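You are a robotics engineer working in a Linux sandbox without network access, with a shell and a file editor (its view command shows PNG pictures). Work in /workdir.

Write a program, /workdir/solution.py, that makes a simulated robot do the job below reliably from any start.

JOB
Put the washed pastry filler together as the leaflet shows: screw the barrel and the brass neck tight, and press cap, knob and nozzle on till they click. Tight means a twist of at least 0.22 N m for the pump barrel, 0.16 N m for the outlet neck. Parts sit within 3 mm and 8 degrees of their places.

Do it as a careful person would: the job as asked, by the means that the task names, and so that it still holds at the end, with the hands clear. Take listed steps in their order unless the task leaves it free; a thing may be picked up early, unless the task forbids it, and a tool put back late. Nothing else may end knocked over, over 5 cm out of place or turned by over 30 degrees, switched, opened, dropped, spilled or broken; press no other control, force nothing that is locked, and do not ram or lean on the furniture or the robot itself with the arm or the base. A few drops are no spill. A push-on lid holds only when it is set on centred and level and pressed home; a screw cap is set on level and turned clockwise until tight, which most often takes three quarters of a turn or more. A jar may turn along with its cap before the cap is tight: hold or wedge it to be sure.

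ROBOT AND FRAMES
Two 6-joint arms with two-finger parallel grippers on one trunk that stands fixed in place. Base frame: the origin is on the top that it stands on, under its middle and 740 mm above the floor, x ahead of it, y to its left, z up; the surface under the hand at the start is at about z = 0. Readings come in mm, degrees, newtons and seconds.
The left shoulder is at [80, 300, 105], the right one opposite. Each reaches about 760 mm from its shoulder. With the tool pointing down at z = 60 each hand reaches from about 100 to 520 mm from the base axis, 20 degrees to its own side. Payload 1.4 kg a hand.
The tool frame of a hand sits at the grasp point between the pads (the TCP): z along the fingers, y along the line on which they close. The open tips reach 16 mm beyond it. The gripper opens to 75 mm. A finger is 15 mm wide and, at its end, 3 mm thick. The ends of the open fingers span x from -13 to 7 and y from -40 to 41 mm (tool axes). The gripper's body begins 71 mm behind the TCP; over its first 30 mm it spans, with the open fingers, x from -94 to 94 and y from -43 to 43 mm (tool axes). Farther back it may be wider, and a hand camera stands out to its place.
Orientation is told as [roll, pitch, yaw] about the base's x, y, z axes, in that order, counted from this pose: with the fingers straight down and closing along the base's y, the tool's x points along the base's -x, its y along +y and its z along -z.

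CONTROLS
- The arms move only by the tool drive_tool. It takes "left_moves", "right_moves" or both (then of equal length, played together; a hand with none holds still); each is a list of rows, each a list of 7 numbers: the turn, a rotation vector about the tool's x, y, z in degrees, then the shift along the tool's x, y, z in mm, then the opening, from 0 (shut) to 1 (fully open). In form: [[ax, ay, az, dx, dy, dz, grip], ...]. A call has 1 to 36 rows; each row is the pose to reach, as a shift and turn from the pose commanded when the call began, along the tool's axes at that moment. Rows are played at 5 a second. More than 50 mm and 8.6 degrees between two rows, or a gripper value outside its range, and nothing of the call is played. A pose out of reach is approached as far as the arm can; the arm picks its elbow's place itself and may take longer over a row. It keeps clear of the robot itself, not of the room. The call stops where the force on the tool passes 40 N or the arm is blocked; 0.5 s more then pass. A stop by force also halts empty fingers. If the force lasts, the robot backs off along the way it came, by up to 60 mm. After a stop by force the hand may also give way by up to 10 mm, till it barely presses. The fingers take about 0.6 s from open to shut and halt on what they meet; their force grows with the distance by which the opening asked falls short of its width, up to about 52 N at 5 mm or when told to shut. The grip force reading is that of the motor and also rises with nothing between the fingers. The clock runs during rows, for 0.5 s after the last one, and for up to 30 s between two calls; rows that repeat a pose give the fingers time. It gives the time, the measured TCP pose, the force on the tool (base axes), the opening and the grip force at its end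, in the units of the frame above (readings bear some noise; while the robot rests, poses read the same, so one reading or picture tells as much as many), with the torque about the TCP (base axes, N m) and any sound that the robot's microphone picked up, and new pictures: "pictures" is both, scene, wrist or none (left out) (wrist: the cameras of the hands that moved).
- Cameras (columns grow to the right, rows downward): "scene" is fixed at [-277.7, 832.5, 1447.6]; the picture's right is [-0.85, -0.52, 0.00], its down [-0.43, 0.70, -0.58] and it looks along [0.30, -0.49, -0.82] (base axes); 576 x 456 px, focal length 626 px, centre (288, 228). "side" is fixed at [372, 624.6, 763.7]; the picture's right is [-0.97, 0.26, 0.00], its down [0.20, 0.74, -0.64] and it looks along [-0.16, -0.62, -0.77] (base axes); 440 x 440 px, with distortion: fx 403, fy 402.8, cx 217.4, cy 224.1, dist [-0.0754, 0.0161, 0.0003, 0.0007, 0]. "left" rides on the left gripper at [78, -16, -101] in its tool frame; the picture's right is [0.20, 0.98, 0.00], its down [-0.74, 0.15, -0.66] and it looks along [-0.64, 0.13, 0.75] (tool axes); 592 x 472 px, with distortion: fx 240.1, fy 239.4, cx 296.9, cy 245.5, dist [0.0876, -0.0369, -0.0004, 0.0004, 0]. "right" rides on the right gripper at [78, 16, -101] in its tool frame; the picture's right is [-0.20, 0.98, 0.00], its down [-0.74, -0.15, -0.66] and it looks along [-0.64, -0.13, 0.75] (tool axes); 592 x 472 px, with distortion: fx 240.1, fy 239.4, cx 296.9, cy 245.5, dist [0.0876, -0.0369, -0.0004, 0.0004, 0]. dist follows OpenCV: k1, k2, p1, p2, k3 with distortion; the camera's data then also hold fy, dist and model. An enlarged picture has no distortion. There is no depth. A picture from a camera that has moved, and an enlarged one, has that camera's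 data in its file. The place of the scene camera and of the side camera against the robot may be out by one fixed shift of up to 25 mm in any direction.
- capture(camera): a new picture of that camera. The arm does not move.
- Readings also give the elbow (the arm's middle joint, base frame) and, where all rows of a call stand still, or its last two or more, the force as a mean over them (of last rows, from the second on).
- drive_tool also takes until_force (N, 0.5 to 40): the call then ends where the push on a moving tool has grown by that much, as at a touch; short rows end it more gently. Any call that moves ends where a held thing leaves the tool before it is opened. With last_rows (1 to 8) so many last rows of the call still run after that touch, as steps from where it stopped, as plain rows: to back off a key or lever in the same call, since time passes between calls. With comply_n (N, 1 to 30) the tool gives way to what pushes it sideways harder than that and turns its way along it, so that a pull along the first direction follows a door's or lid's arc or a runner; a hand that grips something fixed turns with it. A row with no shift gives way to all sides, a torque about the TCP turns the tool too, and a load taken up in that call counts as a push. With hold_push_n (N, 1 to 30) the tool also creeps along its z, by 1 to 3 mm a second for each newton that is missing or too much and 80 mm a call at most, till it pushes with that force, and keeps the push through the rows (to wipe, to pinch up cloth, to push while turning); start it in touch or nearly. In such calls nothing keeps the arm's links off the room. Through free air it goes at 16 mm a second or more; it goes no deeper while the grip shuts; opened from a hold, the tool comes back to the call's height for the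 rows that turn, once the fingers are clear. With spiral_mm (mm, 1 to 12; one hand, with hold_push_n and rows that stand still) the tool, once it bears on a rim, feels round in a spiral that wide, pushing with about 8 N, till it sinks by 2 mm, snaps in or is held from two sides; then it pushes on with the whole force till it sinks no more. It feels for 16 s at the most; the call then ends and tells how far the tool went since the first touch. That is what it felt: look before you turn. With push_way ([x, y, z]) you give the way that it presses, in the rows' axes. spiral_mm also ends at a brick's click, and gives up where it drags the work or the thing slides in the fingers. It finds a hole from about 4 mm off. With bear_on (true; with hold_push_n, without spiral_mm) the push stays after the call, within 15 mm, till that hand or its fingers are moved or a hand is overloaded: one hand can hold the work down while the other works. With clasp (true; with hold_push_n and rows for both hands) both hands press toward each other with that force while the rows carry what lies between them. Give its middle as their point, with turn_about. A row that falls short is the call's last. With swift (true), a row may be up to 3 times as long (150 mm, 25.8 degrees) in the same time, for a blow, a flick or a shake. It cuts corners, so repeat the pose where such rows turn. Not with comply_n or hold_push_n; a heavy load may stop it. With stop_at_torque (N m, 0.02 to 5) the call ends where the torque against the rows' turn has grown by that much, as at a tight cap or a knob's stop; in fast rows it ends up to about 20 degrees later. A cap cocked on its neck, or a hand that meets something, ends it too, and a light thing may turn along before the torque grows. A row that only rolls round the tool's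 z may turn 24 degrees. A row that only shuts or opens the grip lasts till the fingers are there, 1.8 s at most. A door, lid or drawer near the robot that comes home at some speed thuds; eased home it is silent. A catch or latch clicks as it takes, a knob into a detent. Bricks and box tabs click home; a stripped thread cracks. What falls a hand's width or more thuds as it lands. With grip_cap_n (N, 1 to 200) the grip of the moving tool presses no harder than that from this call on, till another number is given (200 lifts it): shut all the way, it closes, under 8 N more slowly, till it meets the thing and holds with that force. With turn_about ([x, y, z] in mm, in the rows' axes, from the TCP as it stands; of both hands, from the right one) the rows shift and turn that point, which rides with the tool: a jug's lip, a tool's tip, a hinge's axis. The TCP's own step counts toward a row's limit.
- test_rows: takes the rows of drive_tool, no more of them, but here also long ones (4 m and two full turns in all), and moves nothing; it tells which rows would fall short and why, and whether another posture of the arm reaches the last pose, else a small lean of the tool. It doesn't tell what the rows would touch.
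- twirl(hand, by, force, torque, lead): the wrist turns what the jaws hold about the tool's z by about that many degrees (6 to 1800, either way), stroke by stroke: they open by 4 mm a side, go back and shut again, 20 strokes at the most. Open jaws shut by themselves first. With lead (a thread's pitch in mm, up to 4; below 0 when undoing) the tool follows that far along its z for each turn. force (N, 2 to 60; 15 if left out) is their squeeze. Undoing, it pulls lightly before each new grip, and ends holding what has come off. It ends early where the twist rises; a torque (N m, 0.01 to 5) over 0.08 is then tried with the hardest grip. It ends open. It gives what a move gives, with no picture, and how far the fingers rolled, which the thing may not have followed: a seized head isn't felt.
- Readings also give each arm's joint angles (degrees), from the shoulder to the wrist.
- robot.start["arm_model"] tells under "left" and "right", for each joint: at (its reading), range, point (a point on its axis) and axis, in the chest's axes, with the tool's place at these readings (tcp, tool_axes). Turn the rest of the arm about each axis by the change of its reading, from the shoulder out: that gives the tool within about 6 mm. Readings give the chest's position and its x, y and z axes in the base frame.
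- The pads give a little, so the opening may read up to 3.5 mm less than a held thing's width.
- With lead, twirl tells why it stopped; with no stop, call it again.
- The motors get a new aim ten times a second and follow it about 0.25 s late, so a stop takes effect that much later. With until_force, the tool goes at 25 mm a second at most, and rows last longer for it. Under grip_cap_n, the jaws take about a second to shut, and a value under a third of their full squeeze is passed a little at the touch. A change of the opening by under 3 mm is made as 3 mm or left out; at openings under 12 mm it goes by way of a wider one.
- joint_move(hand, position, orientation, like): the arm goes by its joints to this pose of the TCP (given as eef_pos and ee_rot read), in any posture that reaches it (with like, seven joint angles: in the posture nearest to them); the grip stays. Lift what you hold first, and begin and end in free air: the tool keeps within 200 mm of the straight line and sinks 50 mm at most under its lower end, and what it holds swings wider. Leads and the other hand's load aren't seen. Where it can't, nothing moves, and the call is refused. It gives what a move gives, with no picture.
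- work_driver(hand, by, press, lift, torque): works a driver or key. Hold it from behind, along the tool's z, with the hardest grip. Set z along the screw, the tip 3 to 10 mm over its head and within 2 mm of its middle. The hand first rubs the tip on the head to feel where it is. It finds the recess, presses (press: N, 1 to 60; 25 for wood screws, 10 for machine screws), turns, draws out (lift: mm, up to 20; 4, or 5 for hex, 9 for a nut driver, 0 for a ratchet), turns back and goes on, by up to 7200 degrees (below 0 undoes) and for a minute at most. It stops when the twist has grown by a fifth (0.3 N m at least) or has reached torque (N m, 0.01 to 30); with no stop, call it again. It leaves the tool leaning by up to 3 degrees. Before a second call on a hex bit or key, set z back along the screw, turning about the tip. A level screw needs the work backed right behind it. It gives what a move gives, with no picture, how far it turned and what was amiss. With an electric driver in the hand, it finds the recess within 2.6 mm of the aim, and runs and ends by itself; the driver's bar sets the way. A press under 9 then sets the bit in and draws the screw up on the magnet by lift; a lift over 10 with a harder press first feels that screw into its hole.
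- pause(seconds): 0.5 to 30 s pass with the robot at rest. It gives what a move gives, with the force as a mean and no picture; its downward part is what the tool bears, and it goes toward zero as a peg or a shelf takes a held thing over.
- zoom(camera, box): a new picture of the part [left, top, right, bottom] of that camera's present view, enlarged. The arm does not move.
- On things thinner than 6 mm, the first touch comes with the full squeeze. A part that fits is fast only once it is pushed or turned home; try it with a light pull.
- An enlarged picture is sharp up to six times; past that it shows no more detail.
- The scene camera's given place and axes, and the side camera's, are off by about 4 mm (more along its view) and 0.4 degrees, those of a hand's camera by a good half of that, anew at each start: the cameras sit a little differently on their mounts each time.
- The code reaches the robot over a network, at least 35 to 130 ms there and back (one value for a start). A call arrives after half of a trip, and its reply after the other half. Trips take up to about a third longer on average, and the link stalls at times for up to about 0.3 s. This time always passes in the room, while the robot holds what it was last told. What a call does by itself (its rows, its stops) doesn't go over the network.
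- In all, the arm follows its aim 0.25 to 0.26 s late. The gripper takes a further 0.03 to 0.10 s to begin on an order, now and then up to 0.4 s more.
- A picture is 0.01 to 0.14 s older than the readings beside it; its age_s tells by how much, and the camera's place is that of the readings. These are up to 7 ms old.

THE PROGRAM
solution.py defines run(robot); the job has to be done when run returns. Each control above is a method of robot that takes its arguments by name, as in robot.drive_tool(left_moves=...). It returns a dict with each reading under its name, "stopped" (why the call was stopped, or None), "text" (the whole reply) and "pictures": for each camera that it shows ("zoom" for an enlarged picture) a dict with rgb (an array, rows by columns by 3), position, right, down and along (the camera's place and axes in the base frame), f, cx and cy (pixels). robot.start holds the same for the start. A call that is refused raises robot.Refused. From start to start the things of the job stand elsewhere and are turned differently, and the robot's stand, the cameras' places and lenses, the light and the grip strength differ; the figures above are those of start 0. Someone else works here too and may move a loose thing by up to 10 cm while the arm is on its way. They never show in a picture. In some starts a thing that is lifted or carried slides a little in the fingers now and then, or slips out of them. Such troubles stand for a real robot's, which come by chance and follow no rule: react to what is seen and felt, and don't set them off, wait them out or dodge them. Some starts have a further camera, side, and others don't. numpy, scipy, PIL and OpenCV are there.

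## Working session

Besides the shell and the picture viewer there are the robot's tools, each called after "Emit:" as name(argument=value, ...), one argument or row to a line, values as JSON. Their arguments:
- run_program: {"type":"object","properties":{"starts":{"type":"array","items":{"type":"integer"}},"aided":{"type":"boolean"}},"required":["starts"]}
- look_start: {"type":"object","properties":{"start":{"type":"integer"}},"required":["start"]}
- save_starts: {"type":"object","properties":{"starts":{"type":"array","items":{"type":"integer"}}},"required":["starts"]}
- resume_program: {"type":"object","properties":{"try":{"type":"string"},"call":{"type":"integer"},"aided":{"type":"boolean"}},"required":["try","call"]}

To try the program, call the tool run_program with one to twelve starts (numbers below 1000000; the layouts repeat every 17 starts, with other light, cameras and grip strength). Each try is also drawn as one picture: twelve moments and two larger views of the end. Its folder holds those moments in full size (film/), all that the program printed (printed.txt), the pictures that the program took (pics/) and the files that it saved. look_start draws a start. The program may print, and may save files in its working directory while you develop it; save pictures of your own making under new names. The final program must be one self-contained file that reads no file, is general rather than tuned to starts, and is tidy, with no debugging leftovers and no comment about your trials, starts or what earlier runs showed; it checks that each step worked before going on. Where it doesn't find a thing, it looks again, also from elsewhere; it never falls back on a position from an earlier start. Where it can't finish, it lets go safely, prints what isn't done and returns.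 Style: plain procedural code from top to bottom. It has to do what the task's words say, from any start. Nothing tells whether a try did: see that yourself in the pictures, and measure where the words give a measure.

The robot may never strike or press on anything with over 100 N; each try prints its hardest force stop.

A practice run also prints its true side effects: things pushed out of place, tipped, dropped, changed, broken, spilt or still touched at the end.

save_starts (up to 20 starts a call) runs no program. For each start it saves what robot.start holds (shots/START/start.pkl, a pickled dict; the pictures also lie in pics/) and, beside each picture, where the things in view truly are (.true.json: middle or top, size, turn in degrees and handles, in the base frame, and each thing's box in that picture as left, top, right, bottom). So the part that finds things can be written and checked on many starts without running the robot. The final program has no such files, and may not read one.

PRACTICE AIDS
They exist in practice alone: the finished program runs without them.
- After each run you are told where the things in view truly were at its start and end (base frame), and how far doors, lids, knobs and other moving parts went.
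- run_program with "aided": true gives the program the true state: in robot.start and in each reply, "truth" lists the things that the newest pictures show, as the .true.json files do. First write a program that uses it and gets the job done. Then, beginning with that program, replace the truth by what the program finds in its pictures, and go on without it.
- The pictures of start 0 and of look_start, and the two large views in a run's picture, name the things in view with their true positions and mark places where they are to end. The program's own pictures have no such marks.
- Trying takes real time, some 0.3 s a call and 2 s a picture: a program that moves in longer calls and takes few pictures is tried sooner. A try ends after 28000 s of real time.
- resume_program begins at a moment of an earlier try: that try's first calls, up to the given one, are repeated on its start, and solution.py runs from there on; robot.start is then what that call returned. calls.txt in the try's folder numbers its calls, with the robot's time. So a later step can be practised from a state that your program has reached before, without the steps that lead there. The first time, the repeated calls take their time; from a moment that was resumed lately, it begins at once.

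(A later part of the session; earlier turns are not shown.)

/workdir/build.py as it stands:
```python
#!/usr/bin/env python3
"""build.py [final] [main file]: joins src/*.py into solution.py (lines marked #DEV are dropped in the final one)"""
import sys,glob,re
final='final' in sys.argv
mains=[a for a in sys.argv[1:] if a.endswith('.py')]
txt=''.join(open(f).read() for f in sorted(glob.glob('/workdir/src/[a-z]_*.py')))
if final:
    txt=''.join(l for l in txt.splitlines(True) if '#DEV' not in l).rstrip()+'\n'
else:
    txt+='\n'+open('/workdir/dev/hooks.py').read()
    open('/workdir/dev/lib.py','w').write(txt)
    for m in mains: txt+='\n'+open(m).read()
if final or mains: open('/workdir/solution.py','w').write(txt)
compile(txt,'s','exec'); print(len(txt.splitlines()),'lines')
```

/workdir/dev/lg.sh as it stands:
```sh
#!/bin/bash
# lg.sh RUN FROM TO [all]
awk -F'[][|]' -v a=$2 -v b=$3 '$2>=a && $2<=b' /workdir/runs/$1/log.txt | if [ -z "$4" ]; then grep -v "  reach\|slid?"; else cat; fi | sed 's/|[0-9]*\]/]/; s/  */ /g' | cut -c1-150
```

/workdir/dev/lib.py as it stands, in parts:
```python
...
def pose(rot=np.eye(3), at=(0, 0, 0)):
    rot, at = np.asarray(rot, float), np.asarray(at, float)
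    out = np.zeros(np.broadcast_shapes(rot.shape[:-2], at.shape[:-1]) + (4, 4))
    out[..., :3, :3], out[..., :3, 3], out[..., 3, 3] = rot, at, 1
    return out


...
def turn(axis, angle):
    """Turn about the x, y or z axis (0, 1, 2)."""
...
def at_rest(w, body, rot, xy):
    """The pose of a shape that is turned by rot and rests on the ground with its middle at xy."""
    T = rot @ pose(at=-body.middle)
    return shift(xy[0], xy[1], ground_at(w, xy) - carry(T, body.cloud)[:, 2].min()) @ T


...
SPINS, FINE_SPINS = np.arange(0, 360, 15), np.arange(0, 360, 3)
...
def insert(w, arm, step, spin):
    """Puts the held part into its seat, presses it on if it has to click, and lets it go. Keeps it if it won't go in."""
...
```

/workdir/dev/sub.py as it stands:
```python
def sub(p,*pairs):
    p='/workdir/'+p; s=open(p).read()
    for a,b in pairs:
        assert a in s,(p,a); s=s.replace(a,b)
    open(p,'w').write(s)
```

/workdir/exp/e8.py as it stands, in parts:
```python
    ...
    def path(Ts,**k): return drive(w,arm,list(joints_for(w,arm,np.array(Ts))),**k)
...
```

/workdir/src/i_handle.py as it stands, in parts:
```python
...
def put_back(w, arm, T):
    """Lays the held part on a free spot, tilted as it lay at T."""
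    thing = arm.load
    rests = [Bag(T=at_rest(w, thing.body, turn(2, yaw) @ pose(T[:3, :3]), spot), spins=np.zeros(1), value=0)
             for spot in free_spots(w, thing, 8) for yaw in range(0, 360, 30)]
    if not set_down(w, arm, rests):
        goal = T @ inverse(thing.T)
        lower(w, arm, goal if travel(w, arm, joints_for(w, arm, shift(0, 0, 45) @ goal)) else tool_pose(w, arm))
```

Emit:
resume_program(
  try="029_start55",
  call=120,
  aided=true,
)

```text
start 55: the program ran to its end; ended at 580 s after 237 calls; force stops 0; side effects: filler base was pushed out of place; picture: runs/030_start55/film.png
truly, at the start (base frame, mm): valve ball middle [253.0, 219.0, 27.0], turned -88.0 degrees; valve ball middle [251.0, 269.0, 27.0], turned -88.0 degrees; valve cage middle [168.0, 253.0, 10.0], turned 91.0 degrees; hopper middle [407.0, 259.0, 56.0], turned -88.0 degrees; hopper cover middle [322.0, 336.0, 27.0], turned -88.0 degrees; gasket middle [312.0, 231.0, 23.0], turned -88.0 degrees; piston middle [323.0, -322.0, 70.0], turned -96.0 degrees; drip collar middle [254.0, -373.0, 15.0], turned 99.0 degrees; pump barrel middle [407.0, -245.0, 31.0], turned 66.0 degrees; barrel cap middle [255.0, -250.0, 20.0], turned 90.0 degrees; plunger knob middle [370.0, -335.0, 25.0], turned 91.0 degrees; outlet neck middle [448.0, -103.0, 15.0], turned 97.0 degrees; nozzle middle [286.0, -126.0, 9.0], turned 81.0 degrees; hopper board middle [335.0, 292.0, 12.0], turned -88.0 degrees; pump board middle [340.0, -255.0, 11.0], turned -90.0 degrees; pastry filler base middle [345.0, 15.0, 25.0], turned -90.0 degrees
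truly, at the end (base frame, mm): valve ball middle [362.0, 128.0, 27.0], turned -104.0 degrees; valve ball middle [420.0, 53.0, 42.0], turned 43.0 degrees; valve cage middle [362.0, 128.0, 44.0], turned -12.0 degrees; hopper middle [407.0, 264.0, 56.0], turned -88.0 degrees; hopper cover middle [321.0, 341.0, 27.0], turned -88.0 degrees; gasket middle [409.0, 53.0, 46.0], turned 17.0 degrees; piston middle [323.0, -322.0, 70.0], turned -96.0 degrees; drip collar middle [254.0, -373.0, 15.0], turned 99.0 degrees; pump barrel middle [407.0, -245.0, 31.0], turned 66.0 degrees; barrel cap middle [255.0, -250.0, 20.0], turned 90.0 degrees; plunger knob middle [370.0, -335.0, 25.0], turned 91.0 degrees; outlet neck middle [448.0, -103.0, 15.0], turned 97.0 degrees; nozzle middle [286.0, -126.0, 9.0], turned 81.0 degrees; pastry filler base middle [405.0, 63.0, 25.0], turned -57.0 degrees; filler leaflet middle [645.0, 28.0, 133.0], turned -88.0 degrees; pump board middle [340.0, -255.0, 11.0], turned -90.0 degrees
```

```bash
cd /workdir && dev/lg.sh 030_start55 120 240 | grep -v "see cage" | cut -c1-140 | head -60
```

```text
[120] == CP 120 cage 
[125] inspect cage [158.4 251.4 8.6] 0.73 [ 45.3 -82.6 -1.3] tilt 100/98
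[125] plan cage left lean 122 G [9.9 0.0 4.0] first 26.38 last inf onward 51.85 48
[135] == CP 135 cage 
[139] inspect cage [154.7 254.5 9.1] 0.69 [ 46.1 -83.1 -1.8] tilt 100/98
[139] plan cage left lean 90 G [15.5 0.0 33.0] first 40.18 last inf onward 56.46 48
[151] close cage [1.1 1.3 -0.6 -0.1 0.4 0.3]
[152] gap 3.10 4
[154] set down [186.1 3.9 16.1] 12 74.49
[163] == CP 163 cage 
[165] base? 0.02
[167] base? 0.05
[167] inspect cage [170.0 20.0 12.9] 0.75 [81.6 44.1 -1.2] tilt 100/98
[167] plan cage left lean 58 G [12.6 0.0 47.1] first 18.67 last 12.67 onward 12.67 0
[170] base? 0.03
[176] base? 0.13
[180] close cage [1.9 -0.2 -0.5 0.2 0.9 -0.0]
[181] gap 3.10 4
[183] base? 0.10
[186] base? 0.07
[186] over seat [-0.4 1.1 -0.1 0.4 -0.2 -0.1]
[189] base? 0.08
[189] over seat [-0.4 -0.6 -1.5 -0.4 0.1 -0.1]
[190] == CP 190 cage held 288
[191] set down [181.1 0.2 14.4] 0 inf
[191] set down [189.5 8.4 14.4] 0 inf
[191] set down [192.7 19.7 14.4] 0 inf
[191] set down [189.8 31.1 14.4] 0 inf
[191] no route [-70.3 9.6 123.8 38.2 -60.5 92.8] [-86.6 99.9 99.6 -189.4 -28.5 -167.3]
[198] == CP 198 cage 
[200] pin left base 0.62
[200] base again [392.7 61.1 -0.0] [0.54 -0.84 0.00] [405 63 25] yaw -57 tilt 0
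[204] inspect cage [332.1 87.1 75.0] 0.65 [-0.3 -0.7 -0.6] tilt 99/98
[204] plan cage right lean 58 G [12.6 0.0 47.1] first 18.00 last 17.99 onward 17.99 0
[216] close cage [-0.61 0.07 -0.45 -0.07 0.02 0.09]
[217] gap 2.90 4
[222] over seat [-0.4 -1.8 0.5 -0.3 -0.3 0.1]
[224] over seat [-0.7 0.2 -1.8 0.5 -0.1 0.0]
[228] == CP 228 cage held 225
[230] depth 3.70 [0.0 -1.6 1.3] [-0.12 -0.08 0.01 -0.01 0.01 0.02]
[231] down 31.60 [0.4 -2.2 2.2]
[236] true 21.38 [362 128 44] yaw -12 tilt 0 (21.00 67.00)
[236] == CP 236 gasket 
[240] inspect gasket [303.1 228.0 21.3] 0.83 [-1.1 1.6 -0.1] tilt 1/0
[240] plan gasket left lean 0 G [-1.0 0.0 17.3] first 15.93 last 7.22 onward 7.22 0
```

```bash
cd /workdir && python3 - <<'E'
import sys; sys.path.insert(0,'dev')
from sub import sub
sub('src/i_handle.py',
('''"""Lays the held part on a free spot, tilted as it lay at T."""''','''"""Sets the held part on a free spot, upright or tilted as it lay at T."""'''),
('''    rests = [Bag(T=at_rest(w, thing.body, turn(2, yaw) @ pose(T[:3, :3]), spot), spins=np.zeros(1), value=0)
             for spot in free_spots(w, thing, 8) for yaw in range(0, 360, 30)]
''','''    turns = [np.eye(4), *(turn(2, np.arange(0, 360, 45)) @ pose(T[:3, :3]))]
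    rests = [Bag(T=at_rest(w, thing.body, rot, spot), spins=SPINS, value=0) for spot, rot in product(free_spots(w, thing, 6), turns)]
'''))
E
python3 build.py exp/none.py
```

```text
2007 lines
```

Emit:
run_program(
  starts=[66,67,68,69,70,72,74,78,79,80,81,82],
  aided=true,
)

```text
start 66: the program ran to its end; ended at 1329 s after 764 calls; force stops 0; side effects: none; picture: runs/031_start66/film.png
truly, at the start (base frame, mm): valve ball middle [253.0, 195.0, 27.0], turned -89.0 degrees; valve ball middle [252.0, 245.0, 27.0], turned -89.0 degrees; valve cage middle [309.0, 418.0, 23.0], turned -26.0 degrees; hopper middle [422.0, 198.0, 56.0], turned -98.0 degrees; hopper cover middle [324.0, 311.0, 27.0], turned -89.0 degrees; gasket middle [313.0, 206.0, 23.0], turned -89.0 degrees; piston middle [432.0, -313.0, 70.0], turned 162.0 degrees; drip collar middle [154.0, -360.0, 7.0], turned 13.0 degrees; pump barrel middle [441.0, -178.0, 31.0], turned -150.0 degrees; barrel cap middle [161.0, -255.0, 8.0], turned -100.0 degrees; plunger knob middle [352.0, -321.0, 25.0], turned 74.0 degrees; outlet neck middle [260.0, -211.0, 27.0], turned 92.0 degrees; nozzle middle [319.0, -133.0, 16.0], turned 87.0 degrees; hopper board middle [337.0, 267.0, 12.0], turned -89.0 degrees; pump board middle [340.0, -255.0, 11.0], turned -90.0 degrees; pastry filler base middle [345.0, 15.0, 25.0], turned -90.0 degrees
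truly, at the end (base frame, mm): valve ball middle [345.0, -69.0, 27.0], turned -112.0 degrees; valve ball middle [345.0, 93.0, 27.0], turned -52.0 degrees; valve cage middle [345.0, 93.0, 44.0], turned -40.0 degrees; hopper middle [345.0, 93.0, 83.0], turned -124.0 degrees; hopper cover middle [345.0, 94.0, 135.0], turned -128.0 degrees; gasket middle [346.0, 2.0, 37.0], turned -145.0 degrees; piston middle [345.0, 3.0, 96.0], turned -153.0 degrees; drip collar middle [345.0, -69.0, 79.0], turned -20.0 degrees; pump barrel middle [345.0, 3.0, 76.0], turned -154.0 degrees; barrel cap middle [345.0, 3.0, 112.0], turned -142.0 degrees; plunger knob middle [345.0, 3.0, 154.0], turned 123.0 degrees; outlet neck middle [345.0, -69.0, 62.0], turned -50.0 degrees; nozzle middle [345.0, -69.0, 100.0], turned -142.0 degrees; hopper board middle [337.0, 267.0, 12.0], turned -89.0 degrees; pump board middle [340.0, -255.0, 11.0], turned -90.0 degrees
The pastry filler is assembled.

start 67: the program ran to its end; ended at 476 s after 268 calls; force stops 0; side effects: none; picture: runs/031_start67/film.png
truly, at the start (base frame, mm): valve ball middle [264.0, 32.0, 27.0], turned -91.0 degrees; valve ball middle [265.0, 82.0, 27.0], turned -91.0 degrees; valve cage middle [192.0, 123.0, 23.0], turned -2.0 degrees; hopper middle [440.0, 105.0, 56.0], turned 177.0 degrees; hopper cover middle [339.0, 146.0, 27.0], turned -91.0 degrees; gasket middle [324.0, 41.0, 23.0], turned -91.0 degrees; piston middle [399.0, -467.0, 70.0], turned -47.0 degrees; drip collar middle [99.0, -581.0, 7.0], turned -38.0 degrees; pump barrel middle [362.0, -334.0, 20.0], turned 90.0 degrees; barrel cap middle [169.0, -480.0, 8.0], turned 136.0 degrees; plunger knob middle [300.0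, -404.0, 25.0], turned -100.0 degrees; outlet neck middle [351.0, -551.0, 27.0], turned 129.0 degrees; nozzle middle [453.0, -453.0, 22.0], turned 70.0 degrees; pastry filler base middle [345.0, -185.0, 25.0], turned -90.0 degrees; pump board middle [352.0, -477.0, 11.0], turned -93.0 degrees; filler leaflet middle [602.0, -186.0, 133.0], turned -91.0 degrees
truly, at the end (base frame, mm): valve ball middle [354.0, -298.0, 27.0], turned 105.0 degrees; valve ball middle [372.0, -137.0, 27.0], turned -154.0 degrees; valve cage middle [372.0, -137.0, 44.0], turned 23.0 degrees; hopper middle [404.0, 181.0, 44.0], turned -167.0 degrees; hopper cover middle [339.0, 146.0, 27.0], turned -91.0 degrees; gasket middle [361.0, -226.0, 37.0], turned -24.0 degrees; piston middle [399.0, -471.0, 70.0], turned -47.0 degrees; drip collar middle [99.0, -581.0, 7.0], turned -38.0 degrees; pump barrel middle [358.0, -357.0, 19.0], turned 84.0 degrees; barrel cap middle [169.0, -480.0, 8.0], turned 136.0 degrees; plunger knob middle [301.0, -407.0, 25.0], turned -101.0 degrees; outlet neck middle [350.0, -555.0, 27.0], turned 128.0 degrees; nozzle middle [452.0, -460.0, 21.0], turned 95.0 degrees; pump board middle [351.0, -482.0, 11.0], turned -94.0 degrees; pastry filler base middle [363.0, -214.0, 25.0], turned -96.0 degrees
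Not fitted: gasket, barrel, neck, piston, cap, knob, nozzle, collar, hopper, cover

start 68: the program ran to its end; ended at 1384 s after 782 calls; force stops 0; side effects: none; picture: runs/031_start68/film.png
truly, at the start (base frame, mm): valve ball middle [255.0, 234.0, 27.0], turned -92.0 degrees; valve ball middle [257.0, 284.0, 27.0], turned -92.0 degrees; valve cage middle [185.0, 364.0, 23.0], turned -89.0 degrees; hopper middle [394.0, 216.0, 56.0], turned -1.0 degrees; hopper cover middle [406.0, 347.0, 27.0], turned -149.0 degrees; gasket middle [316.0, 242.0, 23.0], turned -92.0 degrees; piston middle [379.0, -319.0, 70.0], turned 170.0 degrees; drip collar middle [173.0, -266.0, 7.0], turned -135.0 degrees; pump barrel middle [479.0, -165.0, 20.0], turned 5.0 degrees; barrel cap middle [255.0, -250.0, 20.0], turned 90.0 degrees; plunger knob middle [358.0, -120.0, 17.0], turned 75.0 degrees; outlet neck middle [226.0, -130.0, 16.0], turned 156.0 degrees; nozzle middle [303.0, -182.0, 21.0], turned 136.0 degrees; hopper board middle [343.0, 301.0, 12.0], turned -92.0 degrees; pump board middle [340.0, -255.0, 11.0], turned -90.0 degrees; pastry filler base middle [345.0, 15.0, 25.0], turned -90.0 degrees
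truly, at the end (base frame, mm): valve ball middle [348.0, 93.0, 27.0], turned -80.0 degrees; valve ball middle [344.0, -69.0, 27.0], turned -180.0 degrees; valve cage middle [347.0, 93.0, 44.0], turned 143.0 degrees; hopper middle [348.0, 93.0, 83.0], turned -30.0 degrees; hopper cover middle [347.0, 93.0, 135.0], turned 168.0 degrees; gasket middle [345.0, 2.0, 36.0], turned -128.0 degrees; piston middle [346.0, 3.0, 96.0], turned -135.0 degrees; drip collar middle [344.0, -69.0, 79.0], turned -180.0 degrees; pump barrel middle [345.0, 3.0, 76.0], turned -84.0 degrees; barrel cap middle [345.0, 3.0, 112.0], turned -27.0 degrees; plunger knob middle [346.0, 3.0, 154.0], turned 77.0 degrees; outlet neck middle [344.0, -69.0, 62.0], turned -141.0 degrees; nozzle middle [343.0, -70.0, 100.0], turned 172.0 degrees; hopper board middle [343.0, 301.0, 12.0], turned -92.0 degrees; pump board middle [340.0, -255.0, 11.0], turned -90.0 degrees
The pastry filler is assembled.

start 69: the program ran to its end; ended at 699 s after 440 calls; force stops 0; side effects: none; picture: runs/031_start69/film.png
truly, at the start (base frame, mm): valve ball middle [268.0, 396.0, 27.0], turned -83.0 degrees; valve ball middle [262.0, 446.0, 27.0], turned -83.0 degrees; valve cage middle [314.0, 524.0, 35.0], turned -98.0 degrees; hopper middle [417.0, 450.0, 56.0], turned -83.0 degrees; hopper cover middle [419.0, 563.0, 27.0], turned 132.0 degrees; gasket middle [326.0, 413.0, 23.0], turned -83.0 degrees; piston middle [387.0, -120.0, 70.0], turned -32.0 degrees; drip collar middle [224.0, -101.0, 19.0], turned -13.0 degrees; pump barrel middle [379.0, 74.0, 20.0], turned 90.0 degrees; barrel cap middle [187.0, -180.0, 8.0], turned 83.0 degrees; plunger knob middle [224.0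, -25.0, 25.0], turned -18.0 degrees; outlet neck middle [326.0, 47.0, 27.0], turned -4.0 degrees; nozzle middle [375.0, -67.0, 21.0], turned -21.0 degrees; hopper board middle [344.0, 476.0, 12.0], turned -83.0 degrees; pump board middle [340.0, -55.0, 11.0], turned -90.0 degrees; pastry filler base middle [345.0, 215.0, 25.0], turned -90.0 degrees
truly, at the end (base frame, mm): valve ball middle [345.0, 293.0, 27.0], turned -50.0 degrees; valve ball middle [345.0, 131.0, 27.0], turned -143.0 degrees; valve cage middle [345.0, 293.0, 44.0], turned 179.0 degrees; hopper middle [417.0, 450.0, 56.0], turned -83.0 degrees; hopper cover middle [419.0, 563.0, 27.0], turned 132.0 degrees; gasket middle [345.0, 203.0, 37.0], turned -44.0 degrees; piston middle [387.0, -120.0, 70.0], turned -32.0 degrees; drip collar middle [224.0, -101.0, 19.0], turned -13.0 degrees; pump barrel middle [379.0, 74.0, 20.0], turned 90.0 degrees; barrel cap middle [187.0, -180.0, 8.0], turned 83.0 degrees; plunger knob middle [224.0, -25.0, 25.0], turned -18.0 degrees; outlet neck middle [326.0, 47.0, 27.0], turned -4.0 degrees; nozzle middle [375.0, -67.0, 21.0], turned -21.0 degrees; hopper board middle [344.0, 476.0, 12.0], turned -83.0 degrees; pastry filler base middle [345.0, 215.0, 25.0], turned -90.0 degrees
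Not fitted: gasket, barrel, neck, piston, cap, knob, nozzle, collar, hopper, cover

start 70: the program ran to its end; ended at 1535 s after 855 calls; force stops 0; side effects: none; picture: runs/031_start70/film.png
truly, at the start (base frame, mm): valve ball middle [263.0, 108.0, 27.0], turned -91.0 degrees; valve ball middle [264.0, 158.0, 27.0], turned -91.0 degrees; valve cage middle [151.0, 272.0, 10.0], turned 98.0 degrees; hopper middle [444.0, 200.0, 56.0], turned 71.0 degrees; hopper cover middle [338.0, 222.0, 27.0], turned -91.0 degrees; gasket middle [323.0, 117.0, 23.0], turned -91.0 degrees; piston middle [401.0, -179.0, 19.0], turned 179.0 degrees; drip collar middle [132.0, -458.0, 7.0], turned 159.0 degrees; pump barrel middle [456.0, -307.0, 32.0], turned 148.0 degrees; barrel cap middle [187.0, -353.0, 8.0], turned -173.0 degrees; plunger knob middle [370.0, -315.0, 25.0], turned -156.0 degrees; outlet neck middle [236.0, -214.0, 15.0], turned 94.0 degrees; nozzle middle [446.0, -407.0, 21.0], turned -48.0 degrees; pump board middle [340.0, -355.0, 11.0], turned -90.0 degrees; hopper board middle [349.0, 177.0, 12.0], turned -91.0 degrees; pastry filler base middle [345.0, -85.0, 25.0], turned -90.0 degrees
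truly, at the end (base frame, mm): valve ball middle [345.0, -7.0, 27.0], turned -97.0 degrees; valve ball middle [345.0, -169.0, 27.0], turned -132.0 degrees; valve cage middle [344.0, -8.0, 44.0], turned 26.0 degrees; hopper middle [345.0, -7.0, 83.0], turned 43.0 degrees; hopper cover middle [344.0, -7.0, 135.0], turned -123.0 degrees; gasket middle [346.0, -97.0, 37.0], turned 105.0 degrees; piston middle [345.0, -97.0, 96.0], turned -90.0 degrees; drip collar middle [344.0, -170.0, 79.0], turned 96.0 degrees; pump barrel middle [345.0, -97.0, 76.0], turned -149.0 degrees; barrel cap middle [345.0, -97.0, 112.0], turned 175.0 degrees; plunger knob middle [345.0, -97.0, 154.0], turned -130.0 degrees; outlet neck middle [345.0, -169.0, 62.0], turned 22.0 degrees; nozzle middle [345.0, -169.0, 100.0], turned -74.0 degrees; pump board middle [340.0, -355.0, 11.0], turned -90.0 degrees; hopper board middle [349.0, 177.0, 12.0], turned -91.0 degrees
The pastry filler is assembled.

start 72: the program ran to its end; ended at 1386 s after 755 calls; force stops 0; side effects: none; picture: runs/031_start72/film.png
truly, at the start (base frame, mm): valve ball middle [253.0, 219.0, 27.0], turned -88.0 degrees; valve ball middle [251.0, 269.0, 27.0], turned -88.0 degrees; valve cage middle [168.0, 253.0, 10.0], turned 91.0 degrees; hopper middle [407.0, 259.0, 56.0], turned -88.0 degrees; hopper cover middle [322.0, 336.0, 27.0], turned -88.0 degrees; gasket middle [312.0, 231.0, 23.0], turned -88.0 degrees; piston middle [323.0, -322.0, 70.0], turned -96.0 degrees; drip collar middle [254.0, -373.0, 15.0], turned 99.0 degrees; pump barrel middle [407.0, -245.0, 31.0], turned 66.0 degrees; barrel cap middle [255.0, -250.0, 20.0], turned 90.0 degrees; plunger knob middle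 [370.0, -335.0, 25.0], turned 91.0 degrees; outlet neck middle [448.0, -103.0, 15.0], turned 97.0 degrees; nozzle middle [286.0, -126.0, 9.0], turned 81.0 degrees; hopper board middle [335.0, 292.0, 12.0], turned -88.0 degrees; pump board middle [340.0, -255.0, 11.0], turned -90.0 degrees; pastry filler base middle [345.0, 15.0, 25.0], turned -90.0 degrees
truly, at the end (base frame, mm): valve ball middle [345.0, -69.0, 27.0], turned -112.0 degrees; valve ball middle [345.0, 93.0, 27.0], turned -123.0 degrees; valve cage middle [345.0, 93.0, 44.0], turned 163.0 degrees; hopper middle [345.0, 93.0, 83.0], turned -126.0 degrees; hopper cover middle [345.0, 93.0, 135.0], turned -139.0 degrees; gasket middle [344.0, 3.0, 37.0], turned -74.0 degrees; piston middle [345.0, 4.0, 96.0], turned -45.0 degrees; drip collar middle [345.0, -70.0, 79.0], turned 52.0 degrees; pump barrel middle [345.0, 3.0, 76.0], turned 163.0 degrees; barrel cap middle [345.0, 3.0, 112.0], turned -174.0 degrees; plunger knob middle [345.0, 4.0, 154.0], turned 148.0 degrees; outlet neck middle [345.0, -69.0, 62.0], turned -2.0 degrees; nozzle middle [345.0, -69.0, 100.0], turned 82.0 degrees; hopper board middle [335.0, 292.0, 12.0], turned -88.0 degrees; pump board middle [340.0, -255.0, 11.0], turned -90.0 degrees
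The pastry filler is assembled.

start 74: the program ran to its end; ended at 1184 s after 697 calls; force stops 0; side effects: none; picture: runs/031_start74/film.png
truly, at the start (base frame, mm): valve ball middle [247.0, 125.0, 27.0], turned -95.0 degrees; valve ball middle [251.0, 174.0, 27.0], turned -95.0 degrees; valve cage middle [223.0, 286.0, 35.0], turned 155.0 degrees; hopper middle [446.0, 189.0, 56.0], turned 82.0 degrees; hopper cover middle [329.0, 233.0, 27.0], turned -95.0 degrees; gasket middle [308.0, 130.0, 23.0], turned -95.0 degrees; piston middle [332.0, -422.0, 70.0], turned 150.0 degrees; drip collar middle [200.0, -446.0, 13.0], turned -41.0 degrees; pump barrel middle [410.0, -305.0, 50.0], turned 90.0 degrees; barrel cap middle [181.0, -359.0, 8.0], turned 159.0 degrees; plunger knob middle [159.0, -259.0, 13.0], turned -168.0 degrees; outlet neck middle [453.0, -383.0, 27.0], turned 152.0 degrees; nozzle middle [275.0, -288.0, 21.0], turned 172.0 degrees; hopper board middle [338.0, 187.0, 12.0], turned -95.0 degrees; pump board middle [340.0, -355.0, 11.0], turned -90.0 degrees; pastry filler base middle [345.0, -85.0, 25.0], turned -90.0 degrees
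truly, at the end (base frame, mm): valve ball middle [345.0, -169.0, 27.0], turned -122.0 degrees; valve ball middle [345.0, -7.0, 27.0], turned -115.0 degrees; valve cage middle [345.0, -7.0, 44.0], turned 131.0 degrees; hopper middle [345.0, -7.0, 83.0], turned 53.0 degrees; hopper cover middle [345.0, -6.0, 135.0], turned -133.0 degrees; gasket middle [346.0, -98.0, 36.0], turned 92.0 degrees; piston middle [345.0, -97.0, 96.0], turned -154.0 degrees; drip collar middle [345.0, -170.0, 79.0], turned -139.0 degrees; pump barrel middle [345.0, -97.0, 76.0], turned 103.0 degrees; barrel cap middle [345.0, -97.0, 112.0], turned 91.0 degrees; plunger knob middle [345.0, -97.0, 154.0], turned 73.0 degrees; outlet neck middle [345.0, -169.0, 62.0], turned -68.0 degrees; nozzle middle [345.0, -169.0, 100.0], turned -74.0 degrees; pump board middle [340.0, -355.0, 11.0], turned -90.0 degrees; hopper board middle [338.0, 187.0, 12.0], turned -95.0 degrees
The pastry filler is assembled.

start 78: the program ran to its end; ended at 1398 s after 768 calls; force stops 0; side effects: none; picture: runs/031_start78/film.png
truly, at the start (base frame, mm): valve ball middle [268.0, 306.0, 27.0], turned -89.0 degrees; valve ball middle [268.0, 356.0, 27.0], turned -89.0 degrees; valve cage middle [203.0, 499.0, 10.0], turned -117.0 degrees; hopper middle [423.0, 342.0, 56.0], turned -89.0 degrees; hopper cover middle [429.0, 445.0, 27.0], turned 20.0 degrees; gasket middle [328.0, 317.0, 23.0], turned -89.0 degrees; piston middle [299.0, -118.0, 70.0], turned 55.0 degrees; drip collar middle [289.0, -244.0, 19.0], turned -96.0 degrees; pump barrel middle [410.0, -105.0, 50.0], turned 90.0 degrees; barrel cap middle [163.0, -166.0, 8.0], turned -100.0 degrees; plunger knob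 middle [259.0, -54.0, 25.0], turned -105.0 degrees; outlet neck middle [353.0, -164.0, 28.0], turned 125.0 degrees; nozzle middle [439.0, -30.0, 9.0], turned 97.0 degrees; hopper board middle [353.0, 377.0, 12.0], turned -89.0 degrees; pump board middle [340.0, -155.0, 11.0], turned -90.0 degrees; pastry filler base middle [345.0, 115.0, 25.0], turned -90.0 degrees
truly, at the end (base frame, mm): valve ball middle [345.0, 193.0, 27.0], turned -116.0 degrees; valve ball middle [345.0, 31.0, 27.0], turned -151.0 degrees; valve cage middle [344.0, 193.0, 44.0], turned -19.0 degrees; hopper middle [345.0, 192.0, 83.0], turned -116.0 degrees; hopper cover middle [345.0, 193.0, 135.0], turned -25.0 degrees; gasket middle [346.0, 103.0, 36.0], turned -57.0 degrees; piston middle [345.0, 103.0, 96.0], turned 84.0 degrees; pump barrel middle [345.0, 103.0, 76.0], turned 95.0 degrees; barrel cap middle [345.0, 103.0, 112.0], turned -80.0 degrees; plunger knob middle [345.0, 103.0, 154.0], turned -85.0 degrees; nozzle middle [345.0, 31.0, 100.0], turned 94.0 degrees; hopper board middle [353.0, 377.0, 12.0], turned -89.0 degrees
The pastry filler is assembled.

start 79: the program ran to its end; ended at 1364 s after 784 calls; force stops 0; side effects: none; picture: runs/031_start79/film.png
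truly, at the start (base frame, mm): valve ball middle [255.0, 210.0, 27.0], turned -90.0 degrees; valve ball middle [255.0, 260.0, 27.0], turned -90.0 degrees; valve cage middle [289.0, 443.0, 10.0], turned -14.0 degrees; hopper middle [410.0, 245.0, 56.0], turned -90.0 degrees; hopper cover middle [391.0, 363.0, 27.0], turned -81.0 degrees; gasket middle [315.0, 220.0, 23.0], turned -90.0 degrees; piston middle [400.0, -334.0, 70.0], turned 127.0 degrees; drip collar middle [162.0, -356.0, 7.0], turned -130.0 degrees; pump barrel middle [333.0, -312.0, 32.0], turned -116.0 degrees; barrel cap middle [255.0, -250.0, 20.0], turned 90.0 degrees; plunger knob middle [354.0, -170.0, 25.0], turned -135.0 degrees; outlet neck middle [223.0, -128.0, 16.0], turned 157.0 degrees; nozzle middle [454.0, -256.0, 21.0], turned 60.0 degrees; hopper board middle [340.0, 280.0, 12.0], turned -90.0 degrees; pump board middle [340.0, -255.0, 11.0], turned -90.0 degrees; pastry filler base middle [345.0, 15.0, 25.0], turned -90.0 degrees
truly, at the end (base frame, mm): valve ball middle [344.0, -69.0, 27.0], turned -11.0 degrees; valve ball middle [345.0, 93.0, 27.0], turned 179.0 degrees; valve cage middle [344.0, 93.0, 44.0], turned -133.0 degrees; hopper middle [345.0, 94.0, 83.0], turned -117.0 degrees; hopper cover middle [346.0, 94.0, 135.0], turned -126.0 degrees; gasket middle [343.0, 3.0, 36.0], turned 46.0 degrees; piston middle [345.0, 3.0, 96.0], turned 172.0 degrees; drip collar middle [344.0, -69.0, 79.0], turned -146.0 degrees; pump barrel middle [344.0, 3.0, 76.0], turned 66.0 degrees; barrel cap middle [344.0, 3.0, 112.0], turned 136.0 degrees; plunger knob middle [345.0, 3.0, 154.0], turned -108.0 degrees; outlet neck middle [344.0, -69.0, 62.0], turned -119.0 degrees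; nozzle middle [344.0, -69.0, 100.0], turned 174.0 degrees; hopper board middle [340.0, 280.0, 12.0], turned -90.0 degrees; pump board middle [340.0, -255.0, 11.0], turned -90.0 degrees
The pastry filler is assembled.

start 80: the program ran to its end; ended at 1337 s after 739 calls; force stops 0; side effects: none; picture: runs/031_start80/film.png
truly, at the start (base frame, mm): valve ball middle [234.0, 415.0, 27.0], turned -93.0 degrees; valve ball middle [236.0, 465.0, 27.0], turned -93.0 degrees; valve cage middle [246.0, 558.0, 35.0], turned 163.0 degrees; hopper middle [418.0, 409.0, 56.0], turned -121.0 degrees; hopper cover middle [401.0, 552.0, 27.0], turned -42.0 degrees; gasket middle [294.0, 422.0, 23.0], turned -93.0 degrees; piston middle [416.0, 132.0, 10.0], turned 174.0 degrees; drip collar middle [123.0, -142.0, 7.0], turned 163.0 degrees; pump barrel middle [409.0, -130.0, 31.0], turned 48.0 degrees; barrel cap middle [169.0, -60.0, 8.0], turned -85.0 degrees; plunger knob middle [261.0, 45.0, 25.0], turned -103.0 degrees; outlet neck middle [320.0, -117.0, 27.0], turned -14.0 degrees; nozzle middle [232.0, -36.0, 25.0], turned 138.0 degrees; pastry filler base middle [345.0, 215.0, 25.0], turned -90.0 degrees; filler leaflet middle [601.0, 236.0, 133.0], turned -88.0 degrees; hopper board middle [322.0, 480.0, 12.0], turned -93.0 degrees
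truly, at the end (base frame, mm): valve ball middle [345.0, 131.0, 27.0], turned -131.0 degrees; valve ball middle [345.0, 293.0, 27.0], turned 36.0 degrees; valve cage middle [345.0, 293.0, 44.0], turned 179.0 degrees; hopper middle [345.0, 293.0, 83.0], turned -148.0 degrees; hopper cover middle [344.0, 293.0, 135.0], turned -78.0 degrees; gasket middle [345.0, 203.0, 36.0], turned -168.0 degrees; piston middle [346.0, 203.0, 96.0], turned 57.0 degrees; drip collar middle [345.0, 131.0, 79.0], turned -12.0 degrees; pump barrel middle [345.0, 203.0, 76.0], turned -164.0 degrees; barrel cap middle [345.0, 203.0, 112.0], turned -64.0 degrees; plunger knob middle [346.0, 203.0, 154.0], turned -74.0 degrees; outlet neck middle [345.0, 131.0, 62.0], turned -115.0 degrees; nozzle middle [345.0, 131.0, 100.0], turned -171.0 degrees; hopper board middle [322.0, 480.0, 12.0], turned -93.0 degrees; pastry filler base middle [345.0, 215.0, 25.0], turned -90.0 degrees
The pastry filler is assembled.

start 81: the program ran to its end; ended at 1259 s after 725 calls; force stops 0; side effects: none; picture: runs/031_start81/film.png
truly, at the start (base frame, mm): valve ball middle [173.0, -25.0, 27.0], turned -45.0 degrees; valve ball middle [138.0, 11.0, 27.0], turned -45.0 degrees; valve cage middle [39.0, 118.0, 23.0], turned 40.0 degrees; hopper middle [234.0, 169.0, 56.0], turned -85.0 degrees; hopper cover middle [144.0, 108.0, 27.0], turned -45.0 degrees; gasket middle [209.0, 25.0, 23.0], turned -45.0 degrees; piston middle [643.0, -326.0, 70.0], turned 25.0 degrees; drip collar middle [420.0, -465.0, 7.0], turned 115.0 degrees; pump barrel middle [572.0, -152.0, 32.0], turned -42.0 degrees; barrel cap middle [554.0, -395.0, 20.0], turned 138.0 degrees; plunger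 knob middle [458.0, -272.0, 25.0], turned -127.0 degrees; outlet neck middle [502.0, -172.0, 15.0], turned 115.0 degrees; nozzle middle [620.0, -240.0, 21.0], turned 72.0 degrees; pump board middle [562.0, -293.0, 11.0], turned -45.0 degrees; pastry filler base middle [375.0, -99.0, 25.0], turned -45.0 degrees; hopper board middle [184.0, 85.0, 12.0], turned -45.0 degrees
truly, at the end (base frame, mm): valve ball middle [434.0, -159.0, 27.0], turned -113.0 degrees; valve ball middle [320.0, -44.0, 27.0], turned 172.0 degrees; valve cage middle [320.0, -44.0, 44.0], turned 128.0 degrees; hopper middle [320.0, -45.0, 83.0], turned -137.0 degrees; hopper cover middle [319.0, -45.0, 135.0], turned -78.0 degrees; gasket middle [382.0, -107.0, 37.0], turned -83.0 degrees; piston middle [383.0, -107.0, 96.0], turned 55.0 degrees; drip collar middle [434.0, -159.0, 79.0], turned 145.0 degrees; pump barrel middle [383.0, -108.0, 76.0], turned -95.0 degrees; barrel cap middle [383.0, -108.0, 112.0], turned 165.0 degrees; plunger knob middle [383.0, -107.0, 154.0], turned -118.0 degrees; outlet neck middle [434.0, -159.0, 62.0], turned -89.0 degrees; nozzle middle [434.0, -159.0, 100.0], turned -116.0 degrees
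The pastry filler is assembled.

start 82: the program ran to its end; ended at 1310 s after 761 calls; force stops 0; side effects: none; picture: runs/031_start82/film.png
truly, at the start (base frame, mm): valve ball middle [131.0, 10.0, 27.0], turned -44.0 degrees; valve cage middle [21.0, 96.0, 23.0], turned -15.0 degrees; hopper middle [192.0, 208.0, 56.0], turned -163.0 degrees; hopper cover middle [136.0, 108.0, 27.0], turned -44.0 degrees; gasket middle [202.0, 25.0, 23.0], turned -44.0 degrees; piston middle [621.0, -301.0, 70.0], turned 5.0 degrees; drip collar middle [460.0, -553.0, 7.0], turned -168.0 degrees; pump barrel middle [578.0, -142.0, 31.0], turned 119.0 degrees; barrel cap middle [438.0, -415.0, 8.0], turned -95.0 degrees; plunger knob middle [407.0, -350.0, 16.0], turned 137.0 degrees; outlet neck middle [505.0, -219.0, 27.0], turned 48.0 degrees; nozzle middle [569.0, -272.0, 21.0], turned 84.0 degrees; pump board middle [562.0, -293.0, 11.0], turned -45.0 degrees; pastry filler base middle [375.0, -99.0, 25.0], turned -45.0 degrees; hopper board middle [176.0, 85.0, 12.0], turned -44.0 degrees; filler leaflet middle [582.0, 65.0, 133.0], turned -45.0 degrees
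truly, at the end (base frame, mm): valve ball middle [320.0, -44.0, 27.0], turned 45.0 degrees; valve cage middle [320.0, -44.0, 44.0], turned 15.0 degrees; hopper middle [320.0, -45.0, 83.0], turned 136.0 degrees; hopper cover middle [319.0, -45.0, 135.0], turned -85.0 degrees; gasket middle [384.0, -109.0, 37.0], turned -86.0 degrees; piston middle [383.0, -108.0, 96.0], turned 33.0 degrees; drip collar middle [434.0, -159.0, 79.0], turned -128.0 degrees; pump barrel middle [383.0, -108.0, 76.0], turned -172.0 degrees; barrel cap middle [383.0, -108.0, 112.0], turned -56.0 degrees; plunger knob middle [383.0, -108.0, 154.0], turned -96.0 degrees; outlet neck middle [434.0, -159.0, 62.0], turned -67.0 degrees; nozzle middle [434.0, -159.0, 100.0], turned -118.0 degrees
The pastry filler is assembled.
```

```bash
cd /workdir; ls; ls runs 2>/dev/null | tail -30; cat dev/lg.sh; cat dev/qq.sh; wc -l src/*.py
```

```text
build.py
dev
exp
pics
runs
shots
solution.py
src
src_bak2
src_bak3
src_bak4
src_bak5
start0
026_start46
026_start49
026_start50
027_start39
028_start39
029_start51
029_start52
029_start53
029_start54
029_start55
029_start56
029_start58
029_start59
029_start60
029_start62
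029_start64
029_start65
030_start55
031_start66
031_start67
031_start68
031_start69
031_start70
031_start72
031_start74
031_start78
031_start79
031_start80
031_start81
031_start82
#!/bin/bash
# lg.sh RUN FROM TO [all]
awk -F'[][|]' -v a=$2 -v b=$3 '$2>=a && $2<=b' /workdir/runs/$1/log.txt | if [ -z "$4" ]; then grep -v "  reach\|slid?"; else cat; fi | sed 's/|[0-9]*\]/]/; s/  */ /g' | cut -c1-150
#!/bin/bash
# qq.sh RUN l|r FROM TO
awk -v a=$3 -v b=$4 -v h=$2 '$1>=a && $1<=b {o=(h=="l")?2:12; printf "%d: %s %s %s %s %s %s F %s %s %s\n",$1,$(o+1),$(o+2),$(o+4),$(o+5),$(o+6)-90,$(o+7),$(o+8),$(o+9),$(o+10)}' /workdir/runs/$1/q.txt
   77 src/a_head.py
  173 src/b_shapes.py
  130 src/c_arm.py
  413 src/d_see.py
  141 src/e_room.py
  128 src/f_move.py
  155 src/g_survey.py
  182 src/h_plan.py
  215 src/i_handle.py
  310 src/j_fit.py
 1924 total
```

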